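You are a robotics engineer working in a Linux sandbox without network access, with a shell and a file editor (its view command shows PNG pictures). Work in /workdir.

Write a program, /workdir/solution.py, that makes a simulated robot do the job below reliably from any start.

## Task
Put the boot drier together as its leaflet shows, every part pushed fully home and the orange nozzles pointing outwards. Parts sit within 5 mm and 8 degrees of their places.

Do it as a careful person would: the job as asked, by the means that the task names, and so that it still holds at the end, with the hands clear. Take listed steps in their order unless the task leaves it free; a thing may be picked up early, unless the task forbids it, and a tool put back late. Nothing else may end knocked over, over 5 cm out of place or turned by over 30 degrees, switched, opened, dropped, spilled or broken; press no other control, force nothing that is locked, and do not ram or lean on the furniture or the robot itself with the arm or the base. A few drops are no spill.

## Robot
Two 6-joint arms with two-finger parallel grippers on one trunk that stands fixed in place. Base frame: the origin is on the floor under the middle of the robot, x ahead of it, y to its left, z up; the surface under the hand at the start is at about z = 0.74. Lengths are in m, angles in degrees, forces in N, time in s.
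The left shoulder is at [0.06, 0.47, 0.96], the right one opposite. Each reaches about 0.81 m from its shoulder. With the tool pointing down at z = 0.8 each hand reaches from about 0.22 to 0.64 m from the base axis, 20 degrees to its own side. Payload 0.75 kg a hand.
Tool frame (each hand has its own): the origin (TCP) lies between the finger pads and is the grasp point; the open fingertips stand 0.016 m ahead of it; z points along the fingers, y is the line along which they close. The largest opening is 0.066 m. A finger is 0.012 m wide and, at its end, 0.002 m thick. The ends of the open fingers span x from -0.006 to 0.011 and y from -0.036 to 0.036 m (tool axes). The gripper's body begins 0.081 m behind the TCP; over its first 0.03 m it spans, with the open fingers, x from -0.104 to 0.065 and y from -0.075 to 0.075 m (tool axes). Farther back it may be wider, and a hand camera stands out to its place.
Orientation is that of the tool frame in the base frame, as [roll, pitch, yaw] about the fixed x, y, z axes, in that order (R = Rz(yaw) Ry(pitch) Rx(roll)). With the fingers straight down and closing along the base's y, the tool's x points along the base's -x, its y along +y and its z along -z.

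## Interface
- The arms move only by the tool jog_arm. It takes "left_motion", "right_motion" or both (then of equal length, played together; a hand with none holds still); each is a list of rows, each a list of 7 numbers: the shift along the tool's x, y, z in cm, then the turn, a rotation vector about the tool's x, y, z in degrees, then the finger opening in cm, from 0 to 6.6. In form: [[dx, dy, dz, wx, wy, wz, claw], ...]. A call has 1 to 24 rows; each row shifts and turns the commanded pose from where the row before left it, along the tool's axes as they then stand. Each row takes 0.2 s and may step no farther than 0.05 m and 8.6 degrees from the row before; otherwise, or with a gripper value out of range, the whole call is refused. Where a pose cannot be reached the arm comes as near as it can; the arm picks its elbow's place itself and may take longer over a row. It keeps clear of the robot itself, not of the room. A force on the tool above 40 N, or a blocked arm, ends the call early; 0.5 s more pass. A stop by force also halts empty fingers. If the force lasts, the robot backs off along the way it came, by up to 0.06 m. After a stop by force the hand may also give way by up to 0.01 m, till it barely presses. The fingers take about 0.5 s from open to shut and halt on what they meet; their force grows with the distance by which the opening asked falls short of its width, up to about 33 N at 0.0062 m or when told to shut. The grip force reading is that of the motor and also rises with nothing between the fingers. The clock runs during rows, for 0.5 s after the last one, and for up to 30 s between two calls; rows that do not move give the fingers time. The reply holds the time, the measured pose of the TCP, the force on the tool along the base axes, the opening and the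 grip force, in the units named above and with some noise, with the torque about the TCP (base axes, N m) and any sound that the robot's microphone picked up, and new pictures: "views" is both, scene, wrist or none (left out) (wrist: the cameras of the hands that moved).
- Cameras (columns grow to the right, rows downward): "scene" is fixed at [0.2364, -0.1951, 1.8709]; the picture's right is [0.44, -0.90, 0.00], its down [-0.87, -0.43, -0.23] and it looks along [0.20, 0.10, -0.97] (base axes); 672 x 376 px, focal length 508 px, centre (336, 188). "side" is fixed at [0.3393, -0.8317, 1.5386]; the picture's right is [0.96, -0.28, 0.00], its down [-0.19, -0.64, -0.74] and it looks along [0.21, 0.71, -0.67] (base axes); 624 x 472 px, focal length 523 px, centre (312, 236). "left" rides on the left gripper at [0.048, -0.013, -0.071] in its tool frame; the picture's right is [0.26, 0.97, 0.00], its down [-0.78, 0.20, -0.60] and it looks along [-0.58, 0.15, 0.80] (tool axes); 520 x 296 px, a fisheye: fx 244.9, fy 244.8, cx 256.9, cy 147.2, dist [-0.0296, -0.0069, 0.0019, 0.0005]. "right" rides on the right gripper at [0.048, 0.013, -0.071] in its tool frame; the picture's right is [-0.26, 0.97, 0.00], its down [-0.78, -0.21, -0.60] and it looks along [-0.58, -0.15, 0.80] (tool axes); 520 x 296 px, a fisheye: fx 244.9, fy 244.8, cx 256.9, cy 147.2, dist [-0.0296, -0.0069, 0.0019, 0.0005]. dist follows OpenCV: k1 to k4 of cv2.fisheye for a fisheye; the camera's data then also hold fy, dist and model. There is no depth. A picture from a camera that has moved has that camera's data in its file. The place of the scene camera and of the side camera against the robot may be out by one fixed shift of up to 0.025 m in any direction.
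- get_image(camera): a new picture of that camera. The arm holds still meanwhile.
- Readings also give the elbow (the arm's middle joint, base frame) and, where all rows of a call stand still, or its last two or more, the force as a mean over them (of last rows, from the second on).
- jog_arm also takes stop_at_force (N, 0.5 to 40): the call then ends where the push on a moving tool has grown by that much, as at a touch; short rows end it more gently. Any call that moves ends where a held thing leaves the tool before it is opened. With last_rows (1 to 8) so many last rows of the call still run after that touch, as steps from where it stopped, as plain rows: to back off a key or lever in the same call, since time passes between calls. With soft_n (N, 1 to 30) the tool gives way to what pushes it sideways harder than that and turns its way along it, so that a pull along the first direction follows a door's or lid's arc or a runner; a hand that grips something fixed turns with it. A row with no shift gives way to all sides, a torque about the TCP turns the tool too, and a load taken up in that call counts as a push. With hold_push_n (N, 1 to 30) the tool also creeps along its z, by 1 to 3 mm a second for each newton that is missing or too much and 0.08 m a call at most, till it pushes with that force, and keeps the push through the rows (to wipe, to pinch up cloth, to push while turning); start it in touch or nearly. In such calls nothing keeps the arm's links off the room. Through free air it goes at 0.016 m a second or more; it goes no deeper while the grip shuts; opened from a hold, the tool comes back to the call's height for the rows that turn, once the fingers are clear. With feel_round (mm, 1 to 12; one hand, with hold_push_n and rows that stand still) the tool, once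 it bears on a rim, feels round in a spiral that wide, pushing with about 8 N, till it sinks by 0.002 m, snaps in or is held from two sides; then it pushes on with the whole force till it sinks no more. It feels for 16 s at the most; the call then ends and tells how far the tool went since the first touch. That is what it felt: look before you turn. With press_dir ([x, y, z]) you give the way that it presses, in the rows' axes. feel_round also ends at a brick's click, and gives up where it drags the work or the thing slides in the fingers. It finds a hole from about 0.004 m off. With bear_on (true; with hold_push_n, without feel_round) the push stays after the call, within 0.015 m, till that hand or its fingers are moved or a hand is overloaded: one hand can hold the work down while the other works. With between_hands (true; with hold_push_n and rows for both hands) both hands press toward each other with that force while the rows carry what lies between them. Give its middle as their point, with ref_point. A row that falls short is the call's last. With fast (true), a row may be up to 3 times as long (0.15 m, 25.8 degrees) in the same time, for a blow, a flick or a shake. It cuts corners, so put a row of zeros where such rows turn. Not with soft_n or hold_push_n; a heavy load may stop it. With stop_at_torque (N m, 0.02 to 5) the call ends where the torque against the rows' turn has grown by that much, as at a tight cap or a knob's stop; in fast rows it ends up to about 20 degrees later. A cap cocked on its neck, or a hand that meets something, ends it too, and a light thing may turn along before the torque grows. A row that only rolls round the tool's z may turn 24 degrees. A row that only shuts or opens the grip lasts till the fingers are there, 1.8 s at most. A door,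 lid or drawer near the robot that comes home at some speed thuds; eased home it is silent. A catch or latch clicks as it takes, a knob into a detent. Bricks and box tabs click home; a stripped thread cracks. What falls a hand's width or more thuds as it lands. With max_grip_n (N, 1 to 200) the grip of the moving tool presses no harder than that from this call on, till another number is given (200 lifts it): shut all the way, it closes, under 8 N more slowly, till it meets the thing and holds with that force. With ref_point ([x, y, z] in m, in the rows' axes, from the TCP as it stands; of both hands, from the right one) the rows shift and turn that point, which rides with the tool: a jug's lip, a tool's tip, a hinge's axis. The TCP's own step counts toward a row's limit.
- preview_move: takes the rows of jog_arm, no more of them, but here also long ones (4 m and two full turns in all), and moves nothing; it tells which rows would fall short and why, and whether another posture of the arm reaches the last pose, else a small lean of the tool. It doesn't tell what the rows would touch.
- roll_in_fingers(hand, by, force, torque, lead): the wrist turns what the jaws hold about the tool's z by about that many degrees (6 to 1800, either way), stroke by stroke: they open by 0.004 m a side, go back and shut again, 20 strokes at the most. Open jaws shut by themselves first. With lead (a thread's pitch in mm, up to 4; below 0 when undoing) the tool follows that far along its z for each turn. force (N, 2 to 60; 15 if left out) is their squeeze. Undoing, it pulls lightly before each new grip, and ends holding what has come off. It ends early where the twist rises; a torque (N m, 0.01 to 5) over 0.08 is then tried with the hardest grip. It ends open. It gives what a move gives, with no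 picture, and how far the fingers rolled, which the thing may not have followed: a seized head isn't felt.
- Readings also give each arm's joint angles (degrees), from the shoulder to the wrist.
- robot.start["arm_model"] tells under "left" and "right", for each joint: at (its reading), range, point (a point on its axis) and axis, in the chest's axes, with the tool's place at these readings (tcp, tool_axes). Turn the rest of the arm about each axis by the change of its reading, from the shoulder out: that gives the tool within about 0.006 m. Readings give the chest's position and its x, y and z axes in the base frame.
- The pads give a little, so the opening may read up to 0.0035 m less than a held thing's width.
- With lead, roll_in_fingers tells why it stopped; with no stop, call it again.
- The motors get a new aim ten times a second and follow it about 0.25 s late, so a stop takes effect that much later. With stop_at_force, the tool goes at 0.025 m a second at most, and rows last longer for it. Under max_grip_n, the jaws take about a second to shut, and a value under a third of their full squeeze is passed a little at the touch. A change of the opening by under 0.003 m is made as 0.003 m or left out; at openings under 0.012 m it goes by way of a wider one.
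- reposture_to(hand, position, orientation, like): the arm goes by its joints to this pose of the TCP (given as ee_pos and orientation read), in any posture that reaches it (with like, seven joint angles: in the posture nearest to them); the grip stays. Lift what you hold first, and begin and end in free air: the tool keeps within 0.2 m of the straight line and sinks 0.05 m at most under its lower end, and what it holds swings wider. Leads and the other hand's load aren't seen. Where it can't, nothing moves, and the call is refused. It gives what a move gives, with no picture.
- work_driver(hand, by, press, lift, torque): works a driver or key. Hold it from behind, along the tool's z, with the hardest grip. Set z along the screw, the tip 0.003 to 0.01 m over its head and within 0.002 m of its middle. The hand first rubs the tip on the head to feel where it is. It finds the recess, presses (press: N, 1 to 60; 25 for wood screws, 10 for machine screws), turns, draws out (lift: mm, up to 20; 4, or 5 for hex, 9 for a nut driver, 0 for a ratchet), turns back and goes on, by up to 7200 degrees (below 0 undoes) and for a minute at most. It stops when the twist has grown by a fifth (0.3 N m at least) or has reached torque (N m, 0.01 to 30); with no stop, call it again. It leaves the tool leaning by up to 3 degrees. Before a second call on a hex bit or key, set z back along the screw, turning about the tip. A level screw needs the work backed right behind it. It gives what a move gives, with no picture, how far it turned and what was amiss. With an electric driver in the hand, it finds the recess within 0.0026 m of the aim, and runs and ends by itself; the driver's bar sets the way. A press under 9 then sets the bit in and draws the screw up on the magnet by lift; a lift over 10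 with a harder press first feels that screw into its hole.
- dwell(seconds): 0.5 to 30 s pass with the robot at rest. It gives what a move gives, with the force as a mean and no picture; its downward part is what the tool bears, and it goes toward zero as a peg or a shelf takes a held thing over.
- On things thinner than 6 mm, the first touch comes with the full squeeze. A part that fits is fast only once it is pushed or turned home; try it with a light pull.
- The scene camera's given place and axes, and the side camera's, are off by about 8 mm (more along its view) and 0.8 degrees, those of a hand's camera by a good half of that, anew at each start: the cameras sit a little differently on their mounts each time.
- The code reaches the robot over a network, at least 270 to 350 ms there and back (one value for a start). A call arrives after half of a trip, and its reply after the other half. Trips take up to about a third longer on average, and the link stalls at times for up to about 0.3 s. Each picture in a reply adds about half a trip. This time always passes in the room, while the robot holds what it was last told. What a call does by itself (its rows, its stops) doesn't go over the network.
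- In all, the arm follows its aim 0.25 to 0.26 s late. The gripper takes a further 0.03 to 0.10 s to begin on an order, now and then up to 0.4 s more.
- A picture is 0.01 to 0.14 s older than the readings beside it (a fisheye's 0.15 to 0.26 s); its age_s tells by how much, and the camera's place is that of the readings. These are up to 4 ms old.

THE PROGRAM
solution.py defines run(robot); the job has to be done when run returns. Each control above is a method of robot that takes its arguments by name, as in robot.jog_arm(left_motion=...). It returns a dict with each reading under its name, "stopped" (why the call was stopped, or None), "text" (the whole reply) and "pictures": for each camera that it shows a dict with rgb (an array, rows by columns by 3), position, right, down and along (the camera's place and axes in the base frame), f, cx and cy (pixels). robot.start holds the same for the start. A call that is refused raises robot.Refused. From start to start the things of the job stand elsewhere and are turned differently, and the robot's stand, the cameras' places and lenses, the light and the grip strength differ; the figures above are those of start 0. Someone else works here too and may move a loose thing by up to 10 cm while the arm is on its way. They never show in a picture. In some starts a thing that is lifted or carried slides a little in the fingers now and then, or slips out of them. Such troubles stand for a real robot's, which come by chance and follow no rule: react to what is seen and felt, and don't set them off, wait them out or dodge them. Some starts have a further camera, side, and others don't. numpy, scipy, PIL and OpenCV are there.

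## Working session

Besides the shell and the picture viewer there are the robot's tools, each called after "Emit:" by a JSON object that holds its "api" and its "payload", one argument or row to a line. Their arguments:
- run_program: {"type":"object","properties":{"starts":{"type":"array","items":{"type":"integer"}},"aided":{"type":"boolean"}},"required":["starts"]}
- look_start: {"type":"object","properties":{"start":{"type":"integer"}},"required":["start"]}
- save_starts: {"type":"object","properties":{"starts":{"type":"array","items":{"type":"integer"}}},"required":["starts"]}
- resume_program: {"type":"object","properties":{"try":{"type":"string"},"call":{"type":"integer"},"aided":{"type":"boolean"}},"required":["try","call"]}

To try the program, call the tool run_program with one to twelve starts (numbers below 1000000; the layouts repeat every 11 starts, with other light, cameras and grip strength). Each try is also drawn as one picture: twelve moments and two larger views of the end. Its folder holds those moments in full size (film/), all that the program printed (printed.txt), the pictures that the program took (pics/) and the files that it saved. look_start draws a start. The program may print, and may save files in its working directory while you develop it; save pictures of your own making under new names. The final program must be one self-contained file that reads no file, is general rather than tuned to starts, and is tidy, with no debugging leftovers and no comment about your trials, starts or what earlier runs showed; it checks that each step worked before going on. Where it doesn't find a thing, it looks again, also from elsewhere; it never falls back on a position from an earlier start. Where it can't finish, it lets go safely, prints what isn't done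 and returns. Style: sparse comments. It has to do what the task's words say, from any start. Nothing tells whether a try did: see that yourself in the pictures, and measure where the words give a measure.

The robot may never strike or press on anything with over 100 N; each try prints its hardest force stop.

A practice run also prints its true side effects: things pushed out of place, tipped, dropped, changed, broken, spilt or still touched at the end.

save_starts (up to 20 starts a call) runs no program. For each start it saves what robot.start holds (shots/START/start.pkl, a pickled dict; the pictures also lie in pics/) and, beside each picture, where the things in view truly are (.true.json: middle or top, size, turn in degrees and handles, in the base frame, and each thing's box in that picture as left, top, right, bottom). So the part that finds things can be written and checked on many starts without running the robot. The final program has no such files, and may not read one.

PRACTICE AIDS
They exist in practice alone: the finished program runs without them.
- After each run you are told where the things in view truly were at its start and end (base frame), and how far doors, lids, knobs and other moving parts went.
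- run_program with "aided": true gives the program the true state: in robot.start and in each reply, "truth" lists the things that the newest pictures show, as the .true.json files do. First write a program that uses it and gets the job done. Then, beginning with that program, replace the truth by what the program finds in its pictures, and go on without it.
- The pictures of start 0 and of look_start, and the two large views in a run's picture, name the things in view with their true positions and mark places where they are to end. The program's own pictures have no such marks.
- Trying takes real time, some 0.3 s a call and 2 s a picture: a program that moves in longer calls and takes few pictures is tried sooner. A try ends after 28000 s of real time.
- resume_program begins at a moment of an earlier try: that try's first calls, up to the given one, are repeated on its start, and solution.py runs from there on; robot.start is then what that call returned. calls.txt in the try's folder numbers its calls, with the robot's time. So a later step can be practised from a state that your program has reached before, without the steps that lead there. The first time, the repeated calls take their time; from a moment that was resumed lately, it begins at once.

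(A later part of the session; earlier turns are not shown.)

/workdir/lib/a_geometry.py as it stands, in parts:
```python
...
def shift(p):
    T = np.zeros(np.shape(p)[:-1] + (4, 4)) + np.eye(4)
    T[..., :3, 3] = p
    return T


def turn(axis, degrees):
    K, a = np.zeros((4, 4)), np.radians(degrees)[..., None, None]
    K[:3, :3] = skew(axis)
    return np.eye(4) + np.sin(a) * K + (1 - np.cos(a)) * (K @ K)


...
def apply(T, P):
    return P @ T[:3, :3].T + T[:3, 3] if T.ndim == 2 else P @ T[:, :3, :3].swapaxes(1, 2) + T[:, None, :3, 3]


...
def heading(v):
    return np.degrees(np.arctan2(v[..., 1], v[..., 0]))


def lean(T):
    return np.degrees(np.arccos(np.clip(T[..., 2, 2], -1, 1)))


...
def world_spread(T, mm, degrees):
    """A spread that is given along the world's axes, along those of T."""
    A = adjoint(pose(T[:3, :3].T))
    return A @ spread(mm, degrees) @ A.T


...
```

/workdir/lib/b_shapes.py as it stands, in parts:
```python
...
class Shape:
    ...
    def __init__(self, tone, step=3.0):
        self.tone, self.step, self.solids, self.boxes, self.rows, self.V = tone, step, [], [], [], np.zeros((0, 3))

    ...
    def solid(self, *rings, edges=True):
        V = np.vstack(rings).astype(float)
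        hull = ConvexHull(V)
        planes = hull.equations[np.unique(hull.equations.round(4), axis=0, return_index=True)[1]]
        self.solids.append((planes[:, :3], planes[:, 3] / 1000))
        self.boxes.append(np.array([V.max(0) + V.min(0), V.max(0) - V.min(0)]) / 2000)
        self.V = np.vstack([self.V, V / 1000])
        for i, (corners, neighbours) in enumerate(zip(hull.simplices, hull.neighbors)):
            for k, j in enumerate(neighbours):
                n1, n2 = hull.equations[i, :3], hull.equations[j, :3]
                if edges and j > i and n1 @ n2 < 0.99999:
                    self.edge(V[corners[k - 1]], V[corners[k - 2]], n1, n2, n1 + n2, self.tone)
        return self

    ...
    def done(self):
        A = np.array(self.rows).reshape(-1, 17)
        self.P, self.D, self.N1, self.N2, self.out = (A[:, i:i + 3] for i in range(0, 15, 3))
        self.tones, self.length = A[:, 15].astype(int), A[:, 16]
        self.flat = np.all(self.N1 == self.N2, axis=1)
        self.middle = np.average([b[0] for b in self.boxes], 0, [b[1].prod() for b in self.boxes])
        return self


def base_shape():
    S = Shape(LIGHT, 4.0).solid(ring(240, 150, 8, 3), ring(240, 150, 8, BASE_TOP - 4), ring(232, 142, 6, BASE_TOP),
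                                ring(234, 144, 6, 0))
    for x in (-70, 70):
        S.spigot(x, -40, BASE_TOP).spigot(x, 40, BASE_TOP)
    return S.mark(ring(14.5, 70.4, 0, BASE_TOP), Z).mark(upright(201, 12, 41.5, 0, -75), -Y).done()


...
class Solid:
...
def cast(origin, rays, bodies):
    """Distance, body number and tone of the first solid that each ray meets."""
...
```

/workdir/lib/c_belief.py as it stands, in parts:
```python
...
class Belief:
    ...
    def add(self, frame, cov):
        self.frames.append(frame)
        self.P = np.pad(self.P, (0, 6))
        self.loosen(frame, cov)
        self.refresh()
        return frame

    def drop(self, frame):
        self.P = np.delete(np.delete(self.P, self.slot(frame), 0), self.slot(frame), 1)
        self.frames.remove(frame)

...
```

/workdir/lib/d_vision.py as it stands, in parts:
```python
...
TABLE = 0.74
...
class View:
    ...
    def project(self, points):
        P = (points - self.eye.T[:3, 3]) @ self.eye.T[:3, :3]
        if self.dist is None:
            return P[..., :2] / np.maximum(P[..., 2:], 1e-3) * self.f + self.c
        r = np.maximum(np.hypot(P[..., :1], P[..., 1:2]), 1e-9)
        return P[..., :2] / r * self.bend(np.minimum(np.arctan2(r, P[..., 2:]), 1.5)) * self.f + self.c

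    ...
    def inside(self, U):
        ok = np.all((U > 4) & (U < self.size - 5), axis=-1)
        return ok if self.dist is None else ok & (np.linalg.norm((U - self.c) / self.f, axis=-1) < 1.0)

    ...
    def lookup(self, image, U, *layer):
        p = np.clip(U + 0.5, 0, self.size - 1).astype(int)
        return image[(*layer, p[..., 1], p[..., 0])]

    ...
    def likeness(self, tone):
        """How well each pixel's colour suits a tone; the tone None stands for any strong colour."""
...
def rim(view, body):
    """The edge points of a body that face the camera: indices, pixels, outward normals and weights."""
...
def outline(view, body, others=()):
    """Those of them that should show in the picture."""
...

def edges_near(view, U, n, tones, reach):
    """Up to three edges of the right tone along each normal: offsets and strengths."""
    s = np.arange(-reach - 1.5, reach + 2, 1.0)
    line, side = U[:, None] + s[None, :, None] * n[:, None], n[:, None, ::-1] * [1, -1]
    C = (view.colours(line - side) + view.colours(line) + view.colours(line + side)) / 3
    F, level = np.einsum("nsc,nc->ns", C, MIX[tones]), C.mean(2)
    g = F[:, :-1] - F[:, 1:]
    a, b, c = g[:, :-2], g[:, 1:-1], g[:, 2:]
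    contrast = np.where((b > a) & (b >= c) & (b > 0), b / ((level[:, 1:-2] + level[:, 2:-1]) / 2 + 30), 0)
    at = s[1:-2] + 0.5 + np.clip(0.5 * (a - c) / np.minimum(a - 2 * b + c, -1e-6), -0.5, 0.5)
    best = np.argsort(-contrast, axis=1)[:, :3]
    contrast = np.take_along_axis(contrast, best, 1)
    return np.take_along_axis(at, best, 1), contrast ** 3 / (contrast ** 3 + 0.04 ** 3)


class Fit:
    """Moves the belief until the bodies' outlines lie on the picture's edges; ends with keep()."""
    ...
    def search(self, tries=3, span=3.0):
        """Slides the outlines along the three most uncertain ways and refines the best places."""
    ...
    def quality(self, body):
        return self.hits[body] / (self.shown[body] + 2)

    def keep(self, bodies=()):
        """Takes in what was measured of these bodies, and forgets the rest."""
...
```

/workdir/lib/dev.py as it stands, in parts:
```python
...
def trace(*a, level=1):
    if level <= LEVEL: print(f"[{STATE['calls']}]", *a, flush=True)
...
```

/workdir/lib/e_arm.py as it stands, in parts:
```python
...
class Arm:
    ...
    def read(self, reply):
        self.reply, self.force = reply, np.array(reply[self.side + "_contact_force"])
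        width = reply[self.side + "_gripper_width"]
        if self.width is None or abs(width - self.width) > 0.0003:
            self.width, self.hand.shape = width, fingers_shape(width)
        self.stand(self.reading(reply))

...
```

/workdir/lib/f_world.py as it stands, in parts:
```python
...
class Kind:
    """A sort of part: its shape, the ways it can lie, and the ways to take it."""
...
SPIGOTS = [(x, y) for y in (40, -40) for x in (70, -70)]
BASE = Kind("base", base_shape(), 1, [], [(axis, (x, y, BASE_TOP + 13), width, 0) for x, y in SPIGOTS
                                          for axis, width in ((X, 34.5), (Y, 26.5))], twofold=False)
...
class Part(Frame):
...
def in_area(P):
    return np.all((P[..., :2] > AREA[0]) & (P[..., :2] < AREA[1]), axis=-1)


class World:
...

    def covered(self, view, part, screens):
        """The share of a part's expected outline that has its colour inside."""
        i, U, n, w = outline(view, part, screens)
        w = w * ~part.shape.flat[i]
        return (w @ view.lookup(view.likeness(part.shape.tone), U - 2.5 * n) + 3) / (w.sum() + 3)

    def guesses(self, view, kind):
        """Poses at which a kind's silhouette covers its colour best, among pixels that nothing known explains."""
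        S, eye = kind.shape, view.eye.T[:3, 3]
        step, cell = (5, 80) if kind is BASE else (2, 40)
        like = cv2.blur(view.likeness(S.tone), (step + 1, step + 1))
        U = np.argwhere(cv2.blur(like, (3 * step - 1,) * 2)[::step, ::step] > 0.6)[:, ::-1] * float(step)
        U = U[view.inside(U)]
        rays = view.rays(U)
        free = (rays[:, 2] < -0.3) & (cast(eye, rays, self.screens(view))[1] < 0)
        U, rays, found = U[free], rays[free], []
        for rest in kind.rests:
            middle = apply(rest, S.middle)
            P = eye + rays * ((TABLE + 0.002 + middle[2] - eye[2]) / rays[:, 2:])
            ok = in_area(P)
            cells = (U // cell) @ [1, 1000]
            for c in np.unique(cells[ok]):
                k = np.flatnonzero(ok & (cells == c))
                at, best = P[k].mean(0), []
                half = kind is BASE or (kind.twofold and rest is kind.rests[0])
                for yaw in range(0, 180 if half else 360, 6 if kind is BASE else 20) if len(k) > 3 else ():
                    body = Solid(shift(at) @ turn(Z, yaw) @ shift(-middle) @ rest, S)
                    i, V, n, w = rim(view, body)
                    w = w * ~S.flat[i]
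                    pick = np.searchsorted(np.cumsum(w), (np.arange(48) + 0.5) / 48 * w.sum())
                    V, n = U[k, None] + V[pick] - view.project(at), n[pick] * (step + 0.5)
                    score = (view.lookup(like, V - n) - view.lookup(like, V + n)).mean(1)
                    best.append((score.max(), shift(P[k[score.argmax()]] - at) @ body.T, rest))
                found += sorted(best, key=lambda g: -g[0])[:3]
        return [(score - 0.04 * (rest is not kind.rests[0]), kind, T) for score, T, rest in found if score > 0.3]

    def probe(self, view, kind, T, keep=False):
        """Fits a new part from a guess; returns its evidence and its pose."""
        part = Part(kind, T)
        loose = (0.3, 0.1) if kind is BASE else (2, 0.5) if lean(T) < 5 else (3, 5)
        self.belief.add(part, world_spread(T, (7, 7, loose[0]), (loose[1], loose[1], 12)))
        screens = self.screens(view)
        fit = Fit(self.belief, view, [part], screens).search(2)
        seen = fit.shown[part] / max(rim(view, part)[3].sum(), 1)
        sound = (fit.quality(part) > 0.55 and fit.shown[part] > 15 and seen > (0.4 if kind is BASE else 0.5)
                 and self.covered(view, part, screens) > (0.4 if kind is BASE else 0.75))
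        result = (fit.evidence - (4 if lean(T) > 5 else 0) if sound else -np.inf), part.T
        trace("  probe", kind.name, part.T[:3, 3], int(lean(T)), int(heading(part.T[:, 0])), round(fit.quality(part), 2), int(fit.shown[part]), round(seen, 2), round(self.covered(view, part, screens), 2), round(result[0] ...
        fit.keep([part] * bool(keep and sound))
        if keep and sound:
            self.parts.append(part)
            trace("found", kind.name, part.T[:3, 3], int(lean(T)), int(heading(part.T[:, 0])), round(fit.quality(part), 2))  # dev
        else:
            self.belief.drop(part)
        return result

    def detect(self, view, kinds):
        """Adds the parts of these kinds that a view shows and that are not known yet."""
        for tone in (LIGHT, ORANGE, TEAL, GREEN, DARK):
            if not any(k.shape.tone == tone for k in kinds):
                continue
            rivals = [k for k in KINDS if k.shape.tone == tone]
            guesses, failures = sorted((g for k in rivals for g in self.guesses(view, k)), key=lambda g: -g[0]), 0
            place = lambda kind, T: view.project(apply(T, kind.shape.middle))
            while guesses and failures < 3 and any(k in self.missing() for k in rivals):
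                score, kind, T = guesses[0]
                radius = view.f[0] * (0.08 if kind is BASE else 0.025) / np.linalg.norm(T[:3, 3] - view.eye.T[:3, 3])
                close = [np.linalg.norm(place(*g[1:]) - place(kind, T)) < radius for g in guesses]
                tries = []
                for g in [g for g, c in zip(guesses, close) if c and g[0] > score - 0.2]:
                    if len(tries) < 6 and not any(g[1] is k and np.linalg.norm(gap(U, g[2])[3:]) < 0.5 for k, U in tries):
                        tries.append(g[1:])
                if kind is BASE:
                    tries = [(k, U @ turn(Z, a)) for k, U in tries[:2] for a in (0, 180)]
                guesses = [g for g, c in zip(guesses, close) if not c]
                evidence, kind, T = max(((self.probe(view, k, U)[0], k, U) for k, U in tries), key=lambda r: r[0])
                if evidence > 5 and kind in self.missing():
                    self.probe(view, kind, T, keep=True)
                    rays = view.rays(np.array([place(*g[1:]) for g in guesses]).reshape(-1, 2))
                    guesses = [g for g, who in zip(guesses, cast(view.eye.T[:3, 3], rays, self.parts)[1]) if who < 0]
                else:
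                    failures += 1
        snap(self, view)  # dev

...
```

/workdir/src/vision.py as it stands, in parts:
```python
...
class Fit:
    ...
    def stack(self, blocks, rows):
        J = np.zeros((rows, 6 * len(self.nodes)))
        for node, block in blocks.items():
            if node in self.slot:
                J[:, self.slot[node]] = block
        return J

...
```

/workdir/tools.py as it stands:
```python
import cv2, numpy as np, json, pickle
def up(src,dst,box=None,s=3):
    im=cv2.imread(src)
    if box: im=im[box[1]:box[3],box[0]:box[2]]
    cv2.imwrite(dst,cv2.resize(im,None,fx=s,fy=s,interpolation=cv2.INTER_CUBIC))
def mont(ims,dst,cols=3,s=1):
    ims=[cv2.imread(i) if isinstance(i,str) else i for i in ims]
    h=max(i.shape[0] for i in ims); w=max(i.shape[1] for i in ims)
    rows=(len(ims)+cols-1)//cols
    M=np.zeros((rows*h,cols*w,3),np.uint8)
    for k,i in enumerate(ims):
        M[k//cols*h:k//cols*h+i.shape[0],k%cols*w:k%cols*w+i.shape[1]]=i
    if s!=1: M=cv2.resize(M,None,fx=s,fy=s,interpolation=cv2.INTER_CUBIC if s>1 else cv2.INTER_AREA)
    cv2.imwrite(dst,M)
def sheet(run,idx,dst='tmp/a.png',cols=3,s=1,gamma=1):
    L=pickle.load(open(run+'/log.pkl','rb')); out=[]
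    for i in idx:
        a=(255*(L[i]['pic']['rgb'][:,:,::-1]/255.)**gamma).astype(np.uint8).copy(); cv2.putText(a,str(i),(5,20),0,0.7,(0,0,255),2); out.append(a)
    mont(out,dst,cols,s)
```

```bash
cd /workdir && python - <<'E'
s=open('lib/b_shapes.py').read()
s=s.replace("self.tone, self.step, self.solids, self.boxes, self.rows, self.V = tone, step, [], [], [], np.zeros((0, 3))","self.tone, self.step, self.solids, self.boxes, self.corners, self.rows = tone, step, [], [], [], []")
s=s.replace("        self.V = np.vstack([self.V, V / 1000])\n","        self.corners.append(V / 1000)\n")
s=s.replace("        self.flat = np.all(self.N1 == self.N2, axis=1)\n","        self.flat, self.V = np.all(self.N1 == self.N2, axis=1), np.vstack(self.corners)\n")
open('lib/b_shapes.py','w').write(s)
s=open('lib/f_world.py').read()
a=s.index("    def covered("); b=s.index("    def detect(")
s=s[:a]+'''    def covered(self, view, part, screens):
        """The share of a part's expected outline that has its colour inside."""
        i, U, n, w = outline(view, part, screens)
        w = w * ~part.shape.flat[i] * (part.kind is not BASE)
        return (w @ view.lookup(view.likeness(part.shape.tone), U - 2.5 * n) + 3) / (w.sum() + 3)

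    def guesses(self, view, kind):
        """Poses at which a kind's silhouette covers its colour best, among pixels that nothing known explains."""
        S, eye, found = kind.shape, view.eye.T[:3, 3], []
        border, cell = (7, 90) if kind is BASE else (3, 40)
        pixels = np.stack(np.meshgrid(*[np.arange(0.5, n, 2) for n in view.size]), -1)
        rays = view.rays(pixels.reshape(-1, 2))
        hidden = (cast(eye, rays, self.screens(view))[1] >= 0).reshape(pixels.shape[:2]) | ~view.inside(pixels)
        like = view.likeness(S.tone)
        like = np.where(np.kron(hidden, np.ones((2, 2)))[:len(like), :like.shape[1]], np.minimum(like + 0.3, 0.5), like)
        U = np.argwhere(cv2.blur(like, (2 * border - 1,) * 2) > 0.65)[:, ::-1]
        rays = view.rays(U)
        like = np.pad(like, 300, constant_values=0.4).astype(np.float32)
        for rest in kind.rests:
            middle, upright = apply(rest, S.middle), rest is kind.rests[0]
            P = eye + rays * ((TABLE + 0.002 + middle[2] - eye[2]) / np.minimum(rays[:, 2:], -1e-3))
            cells = np.where(in_area(P) & (rays[:, 2] < -0.45), (U // cell) @ [1, 1000], -1)
            for c in np.unique(cells[cells >= 0]):
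                k, best = np.flatnonzero(cells == c), []
                at, low, high = P[k].mean(0), U[k].min(0), U[k].max(0)
                half = kind is BASE or (kind.twofold and upright)
                for yaw in range(0, 180 if half else 360, 6 if kind is BASE else 15) if len(k) > 12 else ():
                    T = shift(at) @ turn(Z, yaw) @ shift(-middle) @ rest
                    stamp, corner = silhouette(view, Solid(T, S), border)
                    (x0, y0), (x1, y1) = low + corner + 300, high + corner + 301 + stamp.shape[::-1]
                    if min(x0, y0) >= 0 and x1 < like.shape[1] and y1 < len(like):
                        score = cv2.matchTemplate(like[y0:y1, x0:x1], stamp, cv2.TM_CCORR)[tuple((U[k] - low).T[::-1])]
                        best.append((score.max() - 0.05 * (not upright), kind, shift(P[k[score.argmax()]] - at) @ T))
                found += [g for g in sorted(best, key=lambda g: -g[0])[:5] if g[0] > 0.42]
        return found

    def probe(self, view, kind, T, keep=False):
        """Fits a new part from a guess, and returns the evidence for it."""
        part = Part(kind, T)
        mm, degrees = (0.3, 0.1) if kind is BASE else (2, 0.5) if lean(T) < 5 else (3, 5)
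        self.belief.add(part, world_spread(T, (7, 7, mm), (degrees, degrees, 12)))
        screens = self.screens(view)
        fit = Fit(self.belief, view, [part], screens).search(2)
        seen = fit.shown[part] / (outline(view, part)[3].sum() + 1) * view.inside(rim(view, part)[1]).mean()
        sound = fit.quality(part) > 0.6 and fit.shown[part] > 18 and seen > 0.6 and self.covered(view, part, screens) > 0.8
        trace("  probe", kind.name, part.T[:3, 3], int(lean(T)), int(heading(part.T[:, 0])), round(fit.quality(part), 2), int(fit.shown[part]), round(seen, 2), round(self.covered(view, part, screens), 2), round(fit.evidence, 1), keep, level=2 - bool(keep))  # dev
        fit.keep([part] if keep and sound else [])
        if keep and sound:
            self.parts.append(part)
        else:
            self.belief.drop(part)
        return fit.evidence - 0.5 * (fit.shown[part] - fit.hits[part]) - 6 * (lean(T) > 5) if sound else -np.inf

'''+s[b:]
s=s.replace("self.probe(view, k, U)[0]","self.probe(view, k, U)").replace("g[0] > score - 0.2]","g[0] > score - 0.15]").replace("if evidence > 5 and","if evidence > 2 and")
s=s.replace("Kind(\"base\", base_shape()","Kind(\"base\", base_shape()")
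s=s.replace("T = shift(at) @ turn(Z, yaw) @ shift(-middle) @ rest","T = shift(at) @ turn(Z, yaw) @ shift(-middle) @ rest")
s=s.replace("        part = Part(kind, T)\n        mm,","        part = Part(kind, shift(-Z * 0.002 * (kind is BASE)) @ T)\n        mm,")
open('lib/f_world.py','w').write(s)
s=open('lib/d_vision.py').read()
s=s.replace('''def edges_near(''','''def silhouette(view, body, border):
    """A stamp that averages inside a body's picture, less a border round it, and its corner from the body's middle."""
    S = body.shape
    U = np.clip(view.project(apply(body.T, S.V)) - view.project(apply(body.T, S.middle)), -250, 250)
    corner = np.floor(U.min(0)).astype(int) - border
    inner = np.zeros((np.ceil(U.max(0)).astype(int) - corner + border + 1)[::-1], np.float32)
    for V in np.split((U - corner) * 16, np.cumsum([len(c) for c in S.corners])[:-1]):
        cv2.fillConvexPoly(inner, cv2.convexHull(V.astype(np.int32)), 1.0, shift=4)
    outer = cv2.dilate(inner, np.ones((2 * border + 1,) * 2)) - inner
    return inner / inner.sum() - 0.7 * outer / outer.sum(), corner


def edges_near(''')
open('lib/d_vision.py','w').write(s)
E
OMP_NUM_THREADS=1 python tmp/t14.py 0 11 12 13 14 15 16 17 18 19 20 21 | cut -c1-220
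```

```text
11 [4, 9, 9, 9, 9, 9, 9] ba3:13/1 lo3:14/0 sh3:13/0 sh3:13/0 no2:12/1 no3:12/0 pa1:12/2 pa1:10/0 fi2:13/0 13.5 s
12 [5, 7, 7, 9, 9, 9, 9] ba3:12/1 lo3:14/1 sh3:12/1 sh3:12/1 lo3:13/1 no2:12/0 pa2:11/1 no2:14/1 fi2:14/1 10.8 s
13 [4, 8, 8, 9, 9, 9, 9] ba3:16/1 lo3:19/1 sh3:17/1 sh3:16/1 no3:15/1 pa3:17/1 pa1:14/0 fi3:17/1 no1:15/1 13.7 s
14 [5, 8, 9, 10, 10, 10, 10] ba3:7/1 lo3:7/1 sh3:6/1 lo3:7/1 sh3:6/1 no3:12/1 no3:10/1 pa2:11/1 pa1:7/0 fi1:11/1 9.8 s
15 [5, 9, 9, 10, 10, 10, 10] ba3:4/0 sh2:5/0 lo3:4/0 sh3:4/0 lo3:5/1 no3:9/1 no2:10/1 pa3:9/0 pa1:7/2 fi0:8/0 8.9 s
16 [4, 9, 10, 10, 10, 10, 10] ba4:16/0 sh4:17/1 sh3:17/1 lo3:17/1 no2:16/1 no3:13/1 pa2:14/1 pa2:14/0 fi1:17/1 lo2:17/1 9.8 s
17 [6, 9, 9, 10, 10, 10, 10] ba3:18/1 no3:22/1 lo3:15/1 sh2:14/1 lo3:14/1 sh3:15/1 no1:22/0 pa1:24/0 pa2:21/2 fi1:25/0 8.4 s
18 [5, 9, 9, 9, 9, 9, 9] ba3:9/0 sh3:8/0 lo3:11/1 lo3:9/1 sh3:8/1 no3:9/0 no2:9/0 pa3:9/1 fi2:9/0 10.7 s
19 [3, 8, 9, 10, 10, 10, 10] lo3:6/1 sh3:5/1 sh4:5/0 ba4:7/0 no3:6/0 no3:7/1 pa1:6/0 fi2:9/1 lo2:6/0 pa2:7/1 12.7 s
20 [4, 9, 10, 10, 10, 10, 10] ba3:5/1 lo3:7/1 sh3:7/0 sh3:7/0 no2:5/1 no3:4/1 pa3:5/1 pa1:3/1 fi0:5/0 lo2:7/36 10.4 s
21 [5, 7, 8, 9, 9, 9, 9] ba2:6/1 sh2:7/1 lo3:7/1 sh3:7/1 lo3:8/0 pa2:6/2 pa2:6/0 no3:6/1 fi1:8/1 11.0 s
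```

```bash
cd /workdir && python - <<'E'
from tools import *
mont([f'tmp/s{k}/dbg/{i:03d}.jpg' for k,i in ((11,1),(11,3),(11,5),(20,1),(20,3),(20,5),(12,2),(12,4),(12,6),(21,2),(21,4),(21,6))],'tmp/a.png',3,0.62)
E
OMP_NUM_THREADS=1 python tmp/t14.py 2 20 | grep -E "pic|long|track" | cut -c1-200
```

```text
[0] pic 1 left
[0]   probe long pipe [0.5973 0.3579 0.7424] 0 90 0.87 67 0.98 1.0 36.7 False
[0]   probe long pipe [0.6021 0.3599 0.7415] 0 164 0.47 98 1.08 0.93 13.0 False
[0]   probe long pipe [0.5986 0.3595 0.7413] 0 18 0.47 97 0.99 0.94 11.5 False
[0]   probe long pipe [0.5973 0.3596 0.7423] 0 93 0.87 77 0.98 1.0 39.3 False
[0]   probe long pipe [0.5973 0.3596 0.7423] 0 93 0.87 77 0.98 1.0 39.3 True
[0]   probe long pipe [0.5979 0.2678 0.742 ] 0 90 0.9 34 0.39 1.0 20.4 False
[0]   probe long pipe [0.5965 0.2693 0.7416] 0 13 0.51 25 0.29 0.85 5.0 False
[0]   probe long pipe [0.58   0.2655 0.7628] 90 42 0.67 12 0.7 1.0 5.1 False
[0]   probe long pipe [0.5802 0.2679 0.759 ] 90 -87 0.52 25 0.65 0.85 5.0 False
[0]   probe long pipe [0.7327 0.2572 0.7627] 90 16 0.32 30 0.75 0.86 -0.9 False
[0]   probe long pipe [0.7377 0.2629 0.7599] 90 89 0.34 46 0.98 0.89 0.1 False
[0]   probe long pipe [0.6447 0.2678 0.7633] 90 -40 0.45 15 0.42 0.82 2.3 False
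[0]   probe long pipe [0.4977 0.2449 0.763 ] 90 -22 0.66 28 0.67 0.16 9.8 False
[0]   probe long pipe [0.6512 0.2794 0.76  ] 90 103 0.25 34 0.64 0.38 -3.4 False
[0] pic 2 right
[0] pic 3 left
[0] track [('base', 0.85, 266), ('long ', 0.92, 86), ('short', 0.88, 88), ('short', 0.91, 98)] 6.4
[0]   probe long pipe [0.5948 0.2682 0.742 ] 0 88 0.91 47 0.47 1.0 28.3 False
[0]   probe long pipe [0.5929 0.2688 0.7409] 0 55 0.65 75 0.71 0.87 23.2 False
[0]   probe long pipe [0.5943 0.2692 0.7425] 0 95 0.79 25 0.26 1.0 10.4 False
[0]   probe long pipe [0.5929 0.2688 0.7409] 0 55 0.65 75 0.71 0.87 23.2 True
[0] pic 4 right
[0] track [('base', 0.92, 329), ('nozzl', 0.93, 54), ('nozzl', 0.87, 52), ('paddl', 0.76, 53), ('paddl', 0.88, 63), ('filte', 0.47, 51)] 13.3
[0] pic 5 left
[0] track [('long ', 0.9, 95), ('short', 0.88, 76), ('short', 0.87, 85), ('long ', 0.64, 26)] 4.2
[0] pic 6 right
[0] track [('nozzl', 0.89, 48), ('nozzl', 0.91, 28), ('paddl', 0.91, 78), ('filte', 0.49, 29)] 0.9
[0] pic 7 scene
[0] track [('base', 0.97, 223), ('long ', 0.9, 48), ('short', 0.89, 45), ('short', 0.88, 48), ('nozzl', 0.88, 19), ('paddl', 0.75, 22), ('long ', 0.51, 55)] 3.5
```

View /workdir/tmp/a.png

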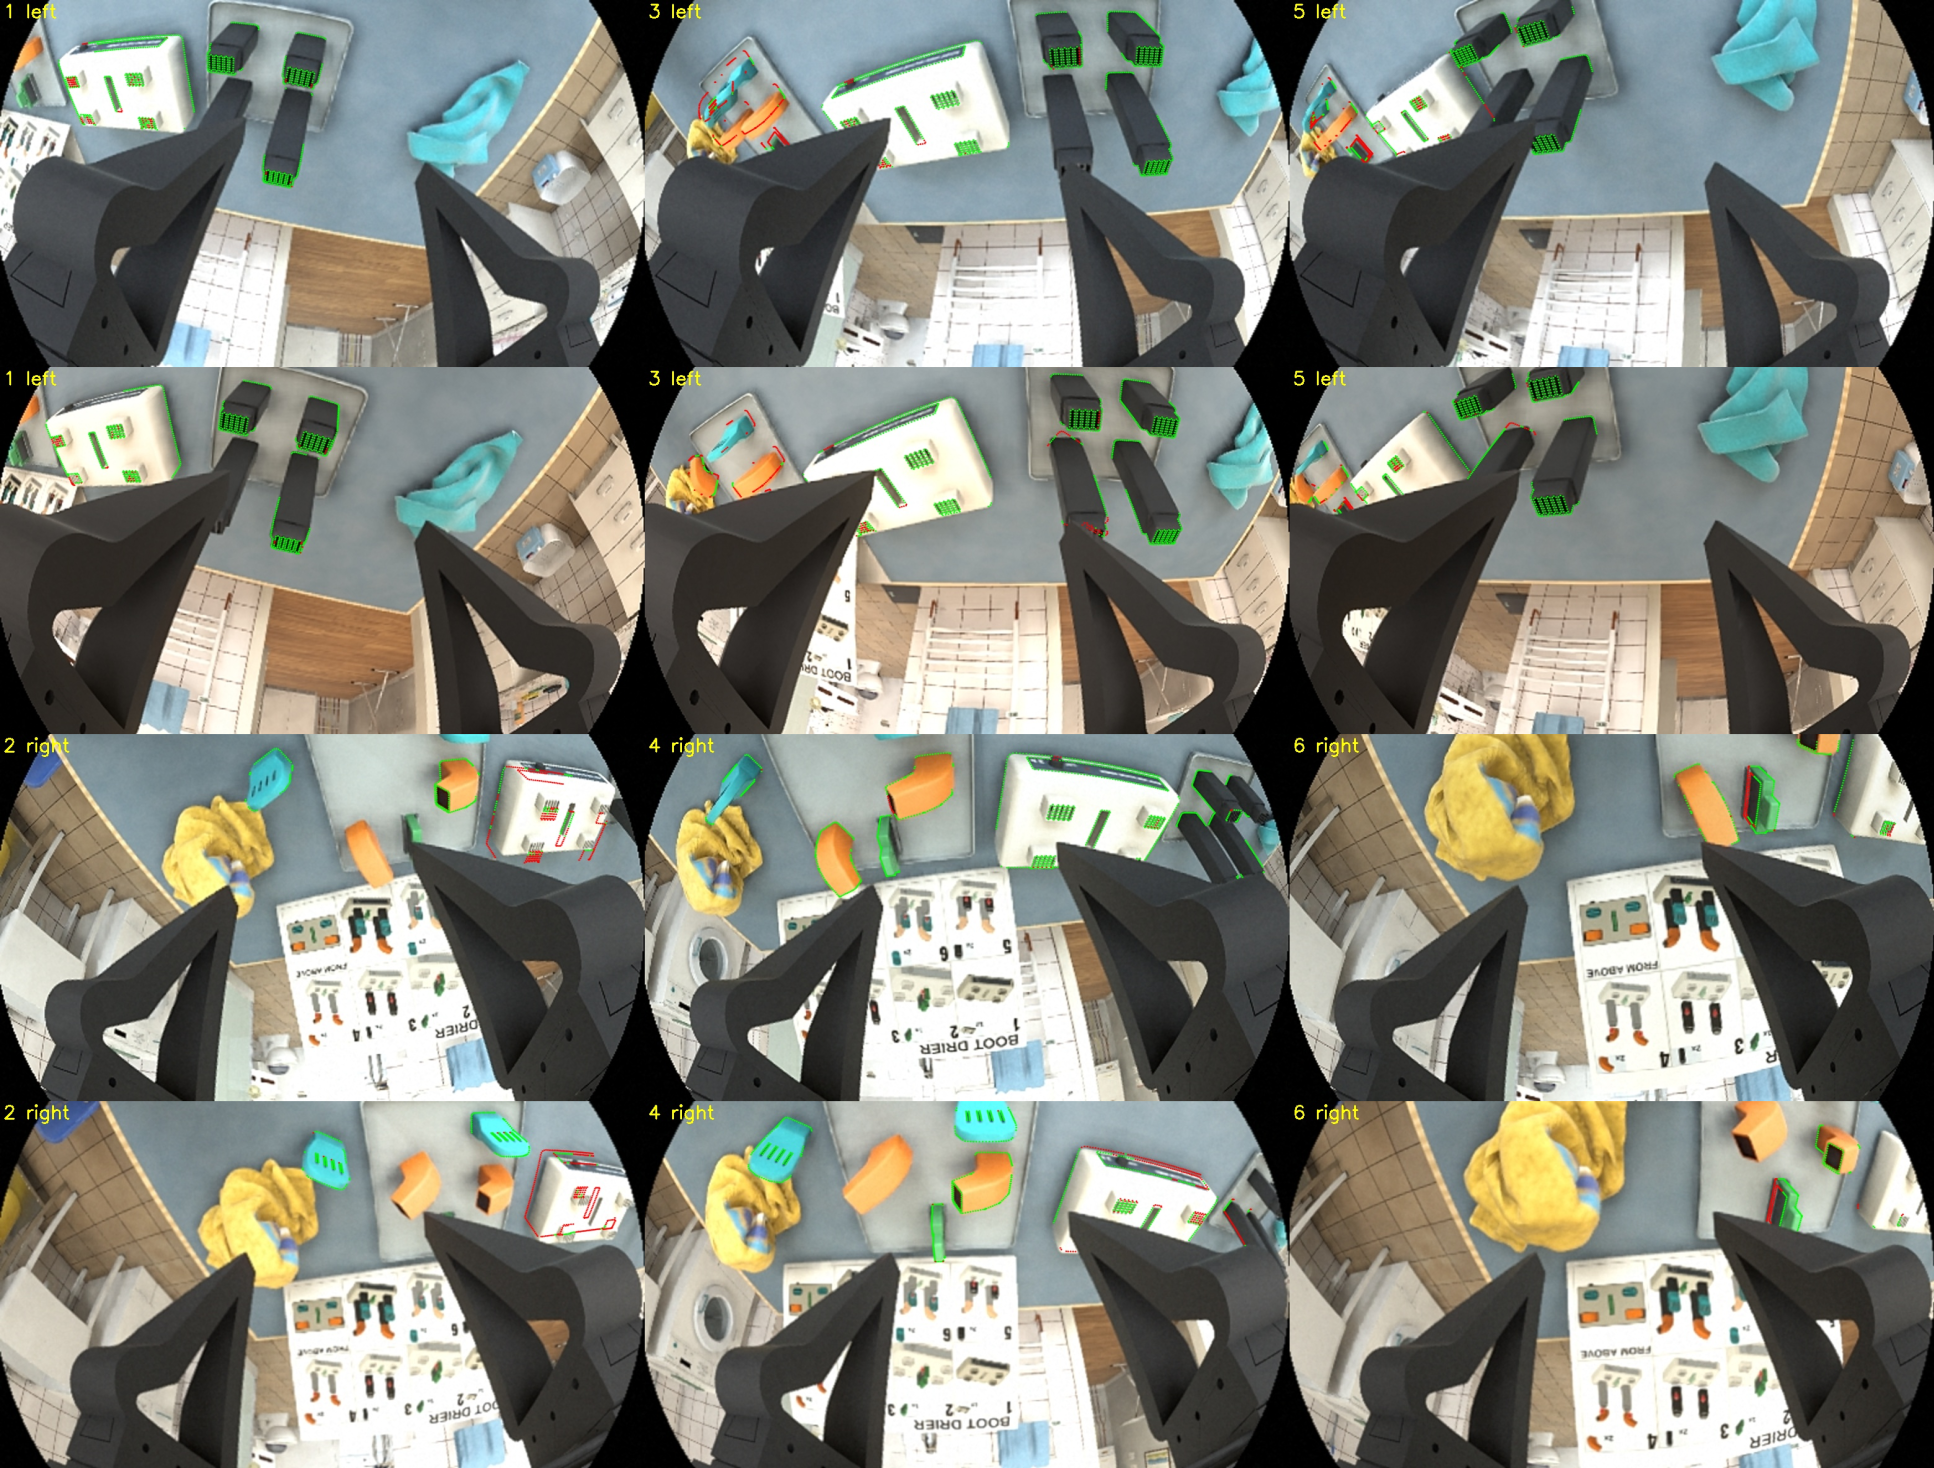

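```bash
cd /workdir && OMP_NUM_THREADS=1 python tmp/t14.py 2 21 | grep -E "pic|nozzle|track|again|base|fing" | cut -c1-200
```

```text
[0] fingers left 0.76
[0] fingers right 0.9
[0] pic 1 left
[0]   probe base [0.6076 0.1375 0.74  ] 0 86 0.67 193 0.8 1.0 63.1 False
[0]   probe base [0.6064 0.138  0.74  ] 0 -92 0.74 262 0.84 1.0 104.1 False
[0]   probe base [0.6064 0.138  0.74  ] 0 -92 0.74 262 0.84 1.0 104.1 True
[0]   probe nozzle [ 0.5645 -0.0873  0.7418] 0 117 0.35 22 0.77 1.0 0.7 False
[0]   probe nozzle [ 0.574  -0.104   0.7661] 101 116 0.38 23 0.93 0.93 -0.5 False
[0]   probe nozzle [ 0.5457 -0.0533  0.7823] 128 -62 0.61 20 0.79 1.0 6.5 False
[0]   probe nozzle [ 0.5499 -0.0601  0.7604] 61 -63 0.58 20 0.71 1.0 5.7 False
[0]   probe nozzle [ 0.5865 -0.1293  0.7605] 61 115 0.74 9 0.68 1.0 5.1 False
[0]   probe nozzle [ 0.56   -0.0845  0.7422] 0 -81 0.83 17 0.55 1.0 9.8 False
[0] pic 2 right
[0]   probe nozzle [ 0.5594 -0.0879  0.7421] 0 -92 0.85 52 0.98 0.69 24.1 False
[0]   probe nozzle [ 0.5708 -0.095   0.742 ] 0 -164 0.32 35 0.87 0.63 -0.3 False
[0]   probe nozzle [ 0.5633 -0.086   0.7421] 0 -90 0.85 52 0.97 0.71 27.2 False
[0]   probe nozzle [ 0.6121 -0.0903  0.7672] 101 -176 0.33 42 0.96 0.6 -0.4 False
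[0]   probe nozzle [ 0.5777 -0.046   0.7674] 101 -34 0.49 49 1.04 0.67 5.3 False
[0]   probe nozzle [ 0.5835 -0.0607  0.7673] 101 -119 0.43 34 1.01 0.3 3.1 False
[0]   probe nozzle [ 0.5511 -0.0769  0.7603] 61 -11 0.52 35 1.02 0.59 6.0 False
[0] pic 3 left
[0] track [('base', 0.86, 416), ('short', 0.57, 43), ('long ', 0.75, 120), ('short', 0.83, 72), ('long ', 0.8, 61), ('paddl', 0.84, 24)] 7.7
[0]   probe nozzle [ 0.563  -0.0853  0.7417] 0 -88 0.9 34 0.97 0.97 20.4 False
[0]   probe nozzle [ 0.5576 -0.0658  0.7667] 101 -70 0.61 18 0.92 0.94 5.8 False
[0]   probe nozzle [ 0.5655 -0.0841  0.7422] 0 135 0.23 30 0.97 1.0 -3.1 False
[0]   probe nozzle [ 0.5804 -0.1398  0.7615] 61 108 0.74 13 0.93 1.0 6.4 False
[0]   probe nozzle [ 0.5645 -0.0853  0.7416] 0 -91 0.88 44 1.08 0.98 21.6 False
[0]   probe nozzle [ 0.5645 -0.0853  0.7416] 0 -91 0.88 44 1.08 0.98 21.6 True
[0]   probe nozzle [ 0.5417 -0.2047  0.7417] 0 111 0.31 30 0.89 0.87 -1.0 False
[0]   probe nozzle [ 0.5279 -0.1763  0.7606] 61 -64 0.49 12 0.69 0.86 2.7 False
[0]   probe nozzle [ 0.5418 -0.2043  0.7422] 0 -62 0.74 18 0.76 0.75 8.7 False
[0]   probe nozzle [ 0.5491 -0.2195  0.7664] 101 112 0.43 26 0.86 0.94 1.4 False
[0]   probe nozzle [ 0.5683 -0.2508  0.7607] 61 117 0.67 7 0.69 0.89 3.9 False
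[0]   probe nozzle [ 0.5314 -0.1849  0.7671] 101 -58 0.59 26 0.83 0.74 7.1 False
[0] pic 4 right
[0] track [('paddl', 0.92, 51), ('paddl', 0.93, 74), ('nozzl', 0.85, 73)] 5.0
[0]   probe nozzle [ 0.5388 -0.1939  0.7422] 0 -173 0.12 57 0.96 0.44 -13.6 False
[0] pic 5 left
[0] track [('short', 0.81, 86), ('long ', 0.84, 106), ('short', 0.81, 85), ('long ', 0.85, 107)] 2.5
[0]   probe nozzle [ 0.5444 -0.2063  0.7658] 101 106 0.47 17 0.88 0.93 1.1 False
[0]   probe nozzle [ 0.5259 -0.142   0.7824] 128 -75 0.42 8 0.86 0.9 1.4 False
[0]   probe nozzle [ 0.5397 -0.2183  0.7824] 128 99 0.46 18 0.89 0.82 2.6 False
[0]   probe nozzle [ 0.5349 -0.2089  0.768 ] 101 76 0.26 9 0.46 0.94 -0.6 False
[0]   probe nozzle [ 0.5518 -0.2128  0.7825] 128 111 0.45 19 0.94 0.86 2.5 False
[0] pic 6 right
[0] track [('nozzl', 0.89, 41), ('filte', 0.5, 54)] 0.9
[0]   again filter 0.51
[0] pic 7 scene
[0] track [('base', 0.89, 214), ('long ', 0.86, 51), ('short', 0.85, 50), ('long ', 0.82, 52), ('paddl', 0.84, 25), ('nozzl', 0.79, 13), ('filte', 0.8, 16)] 2.5
```

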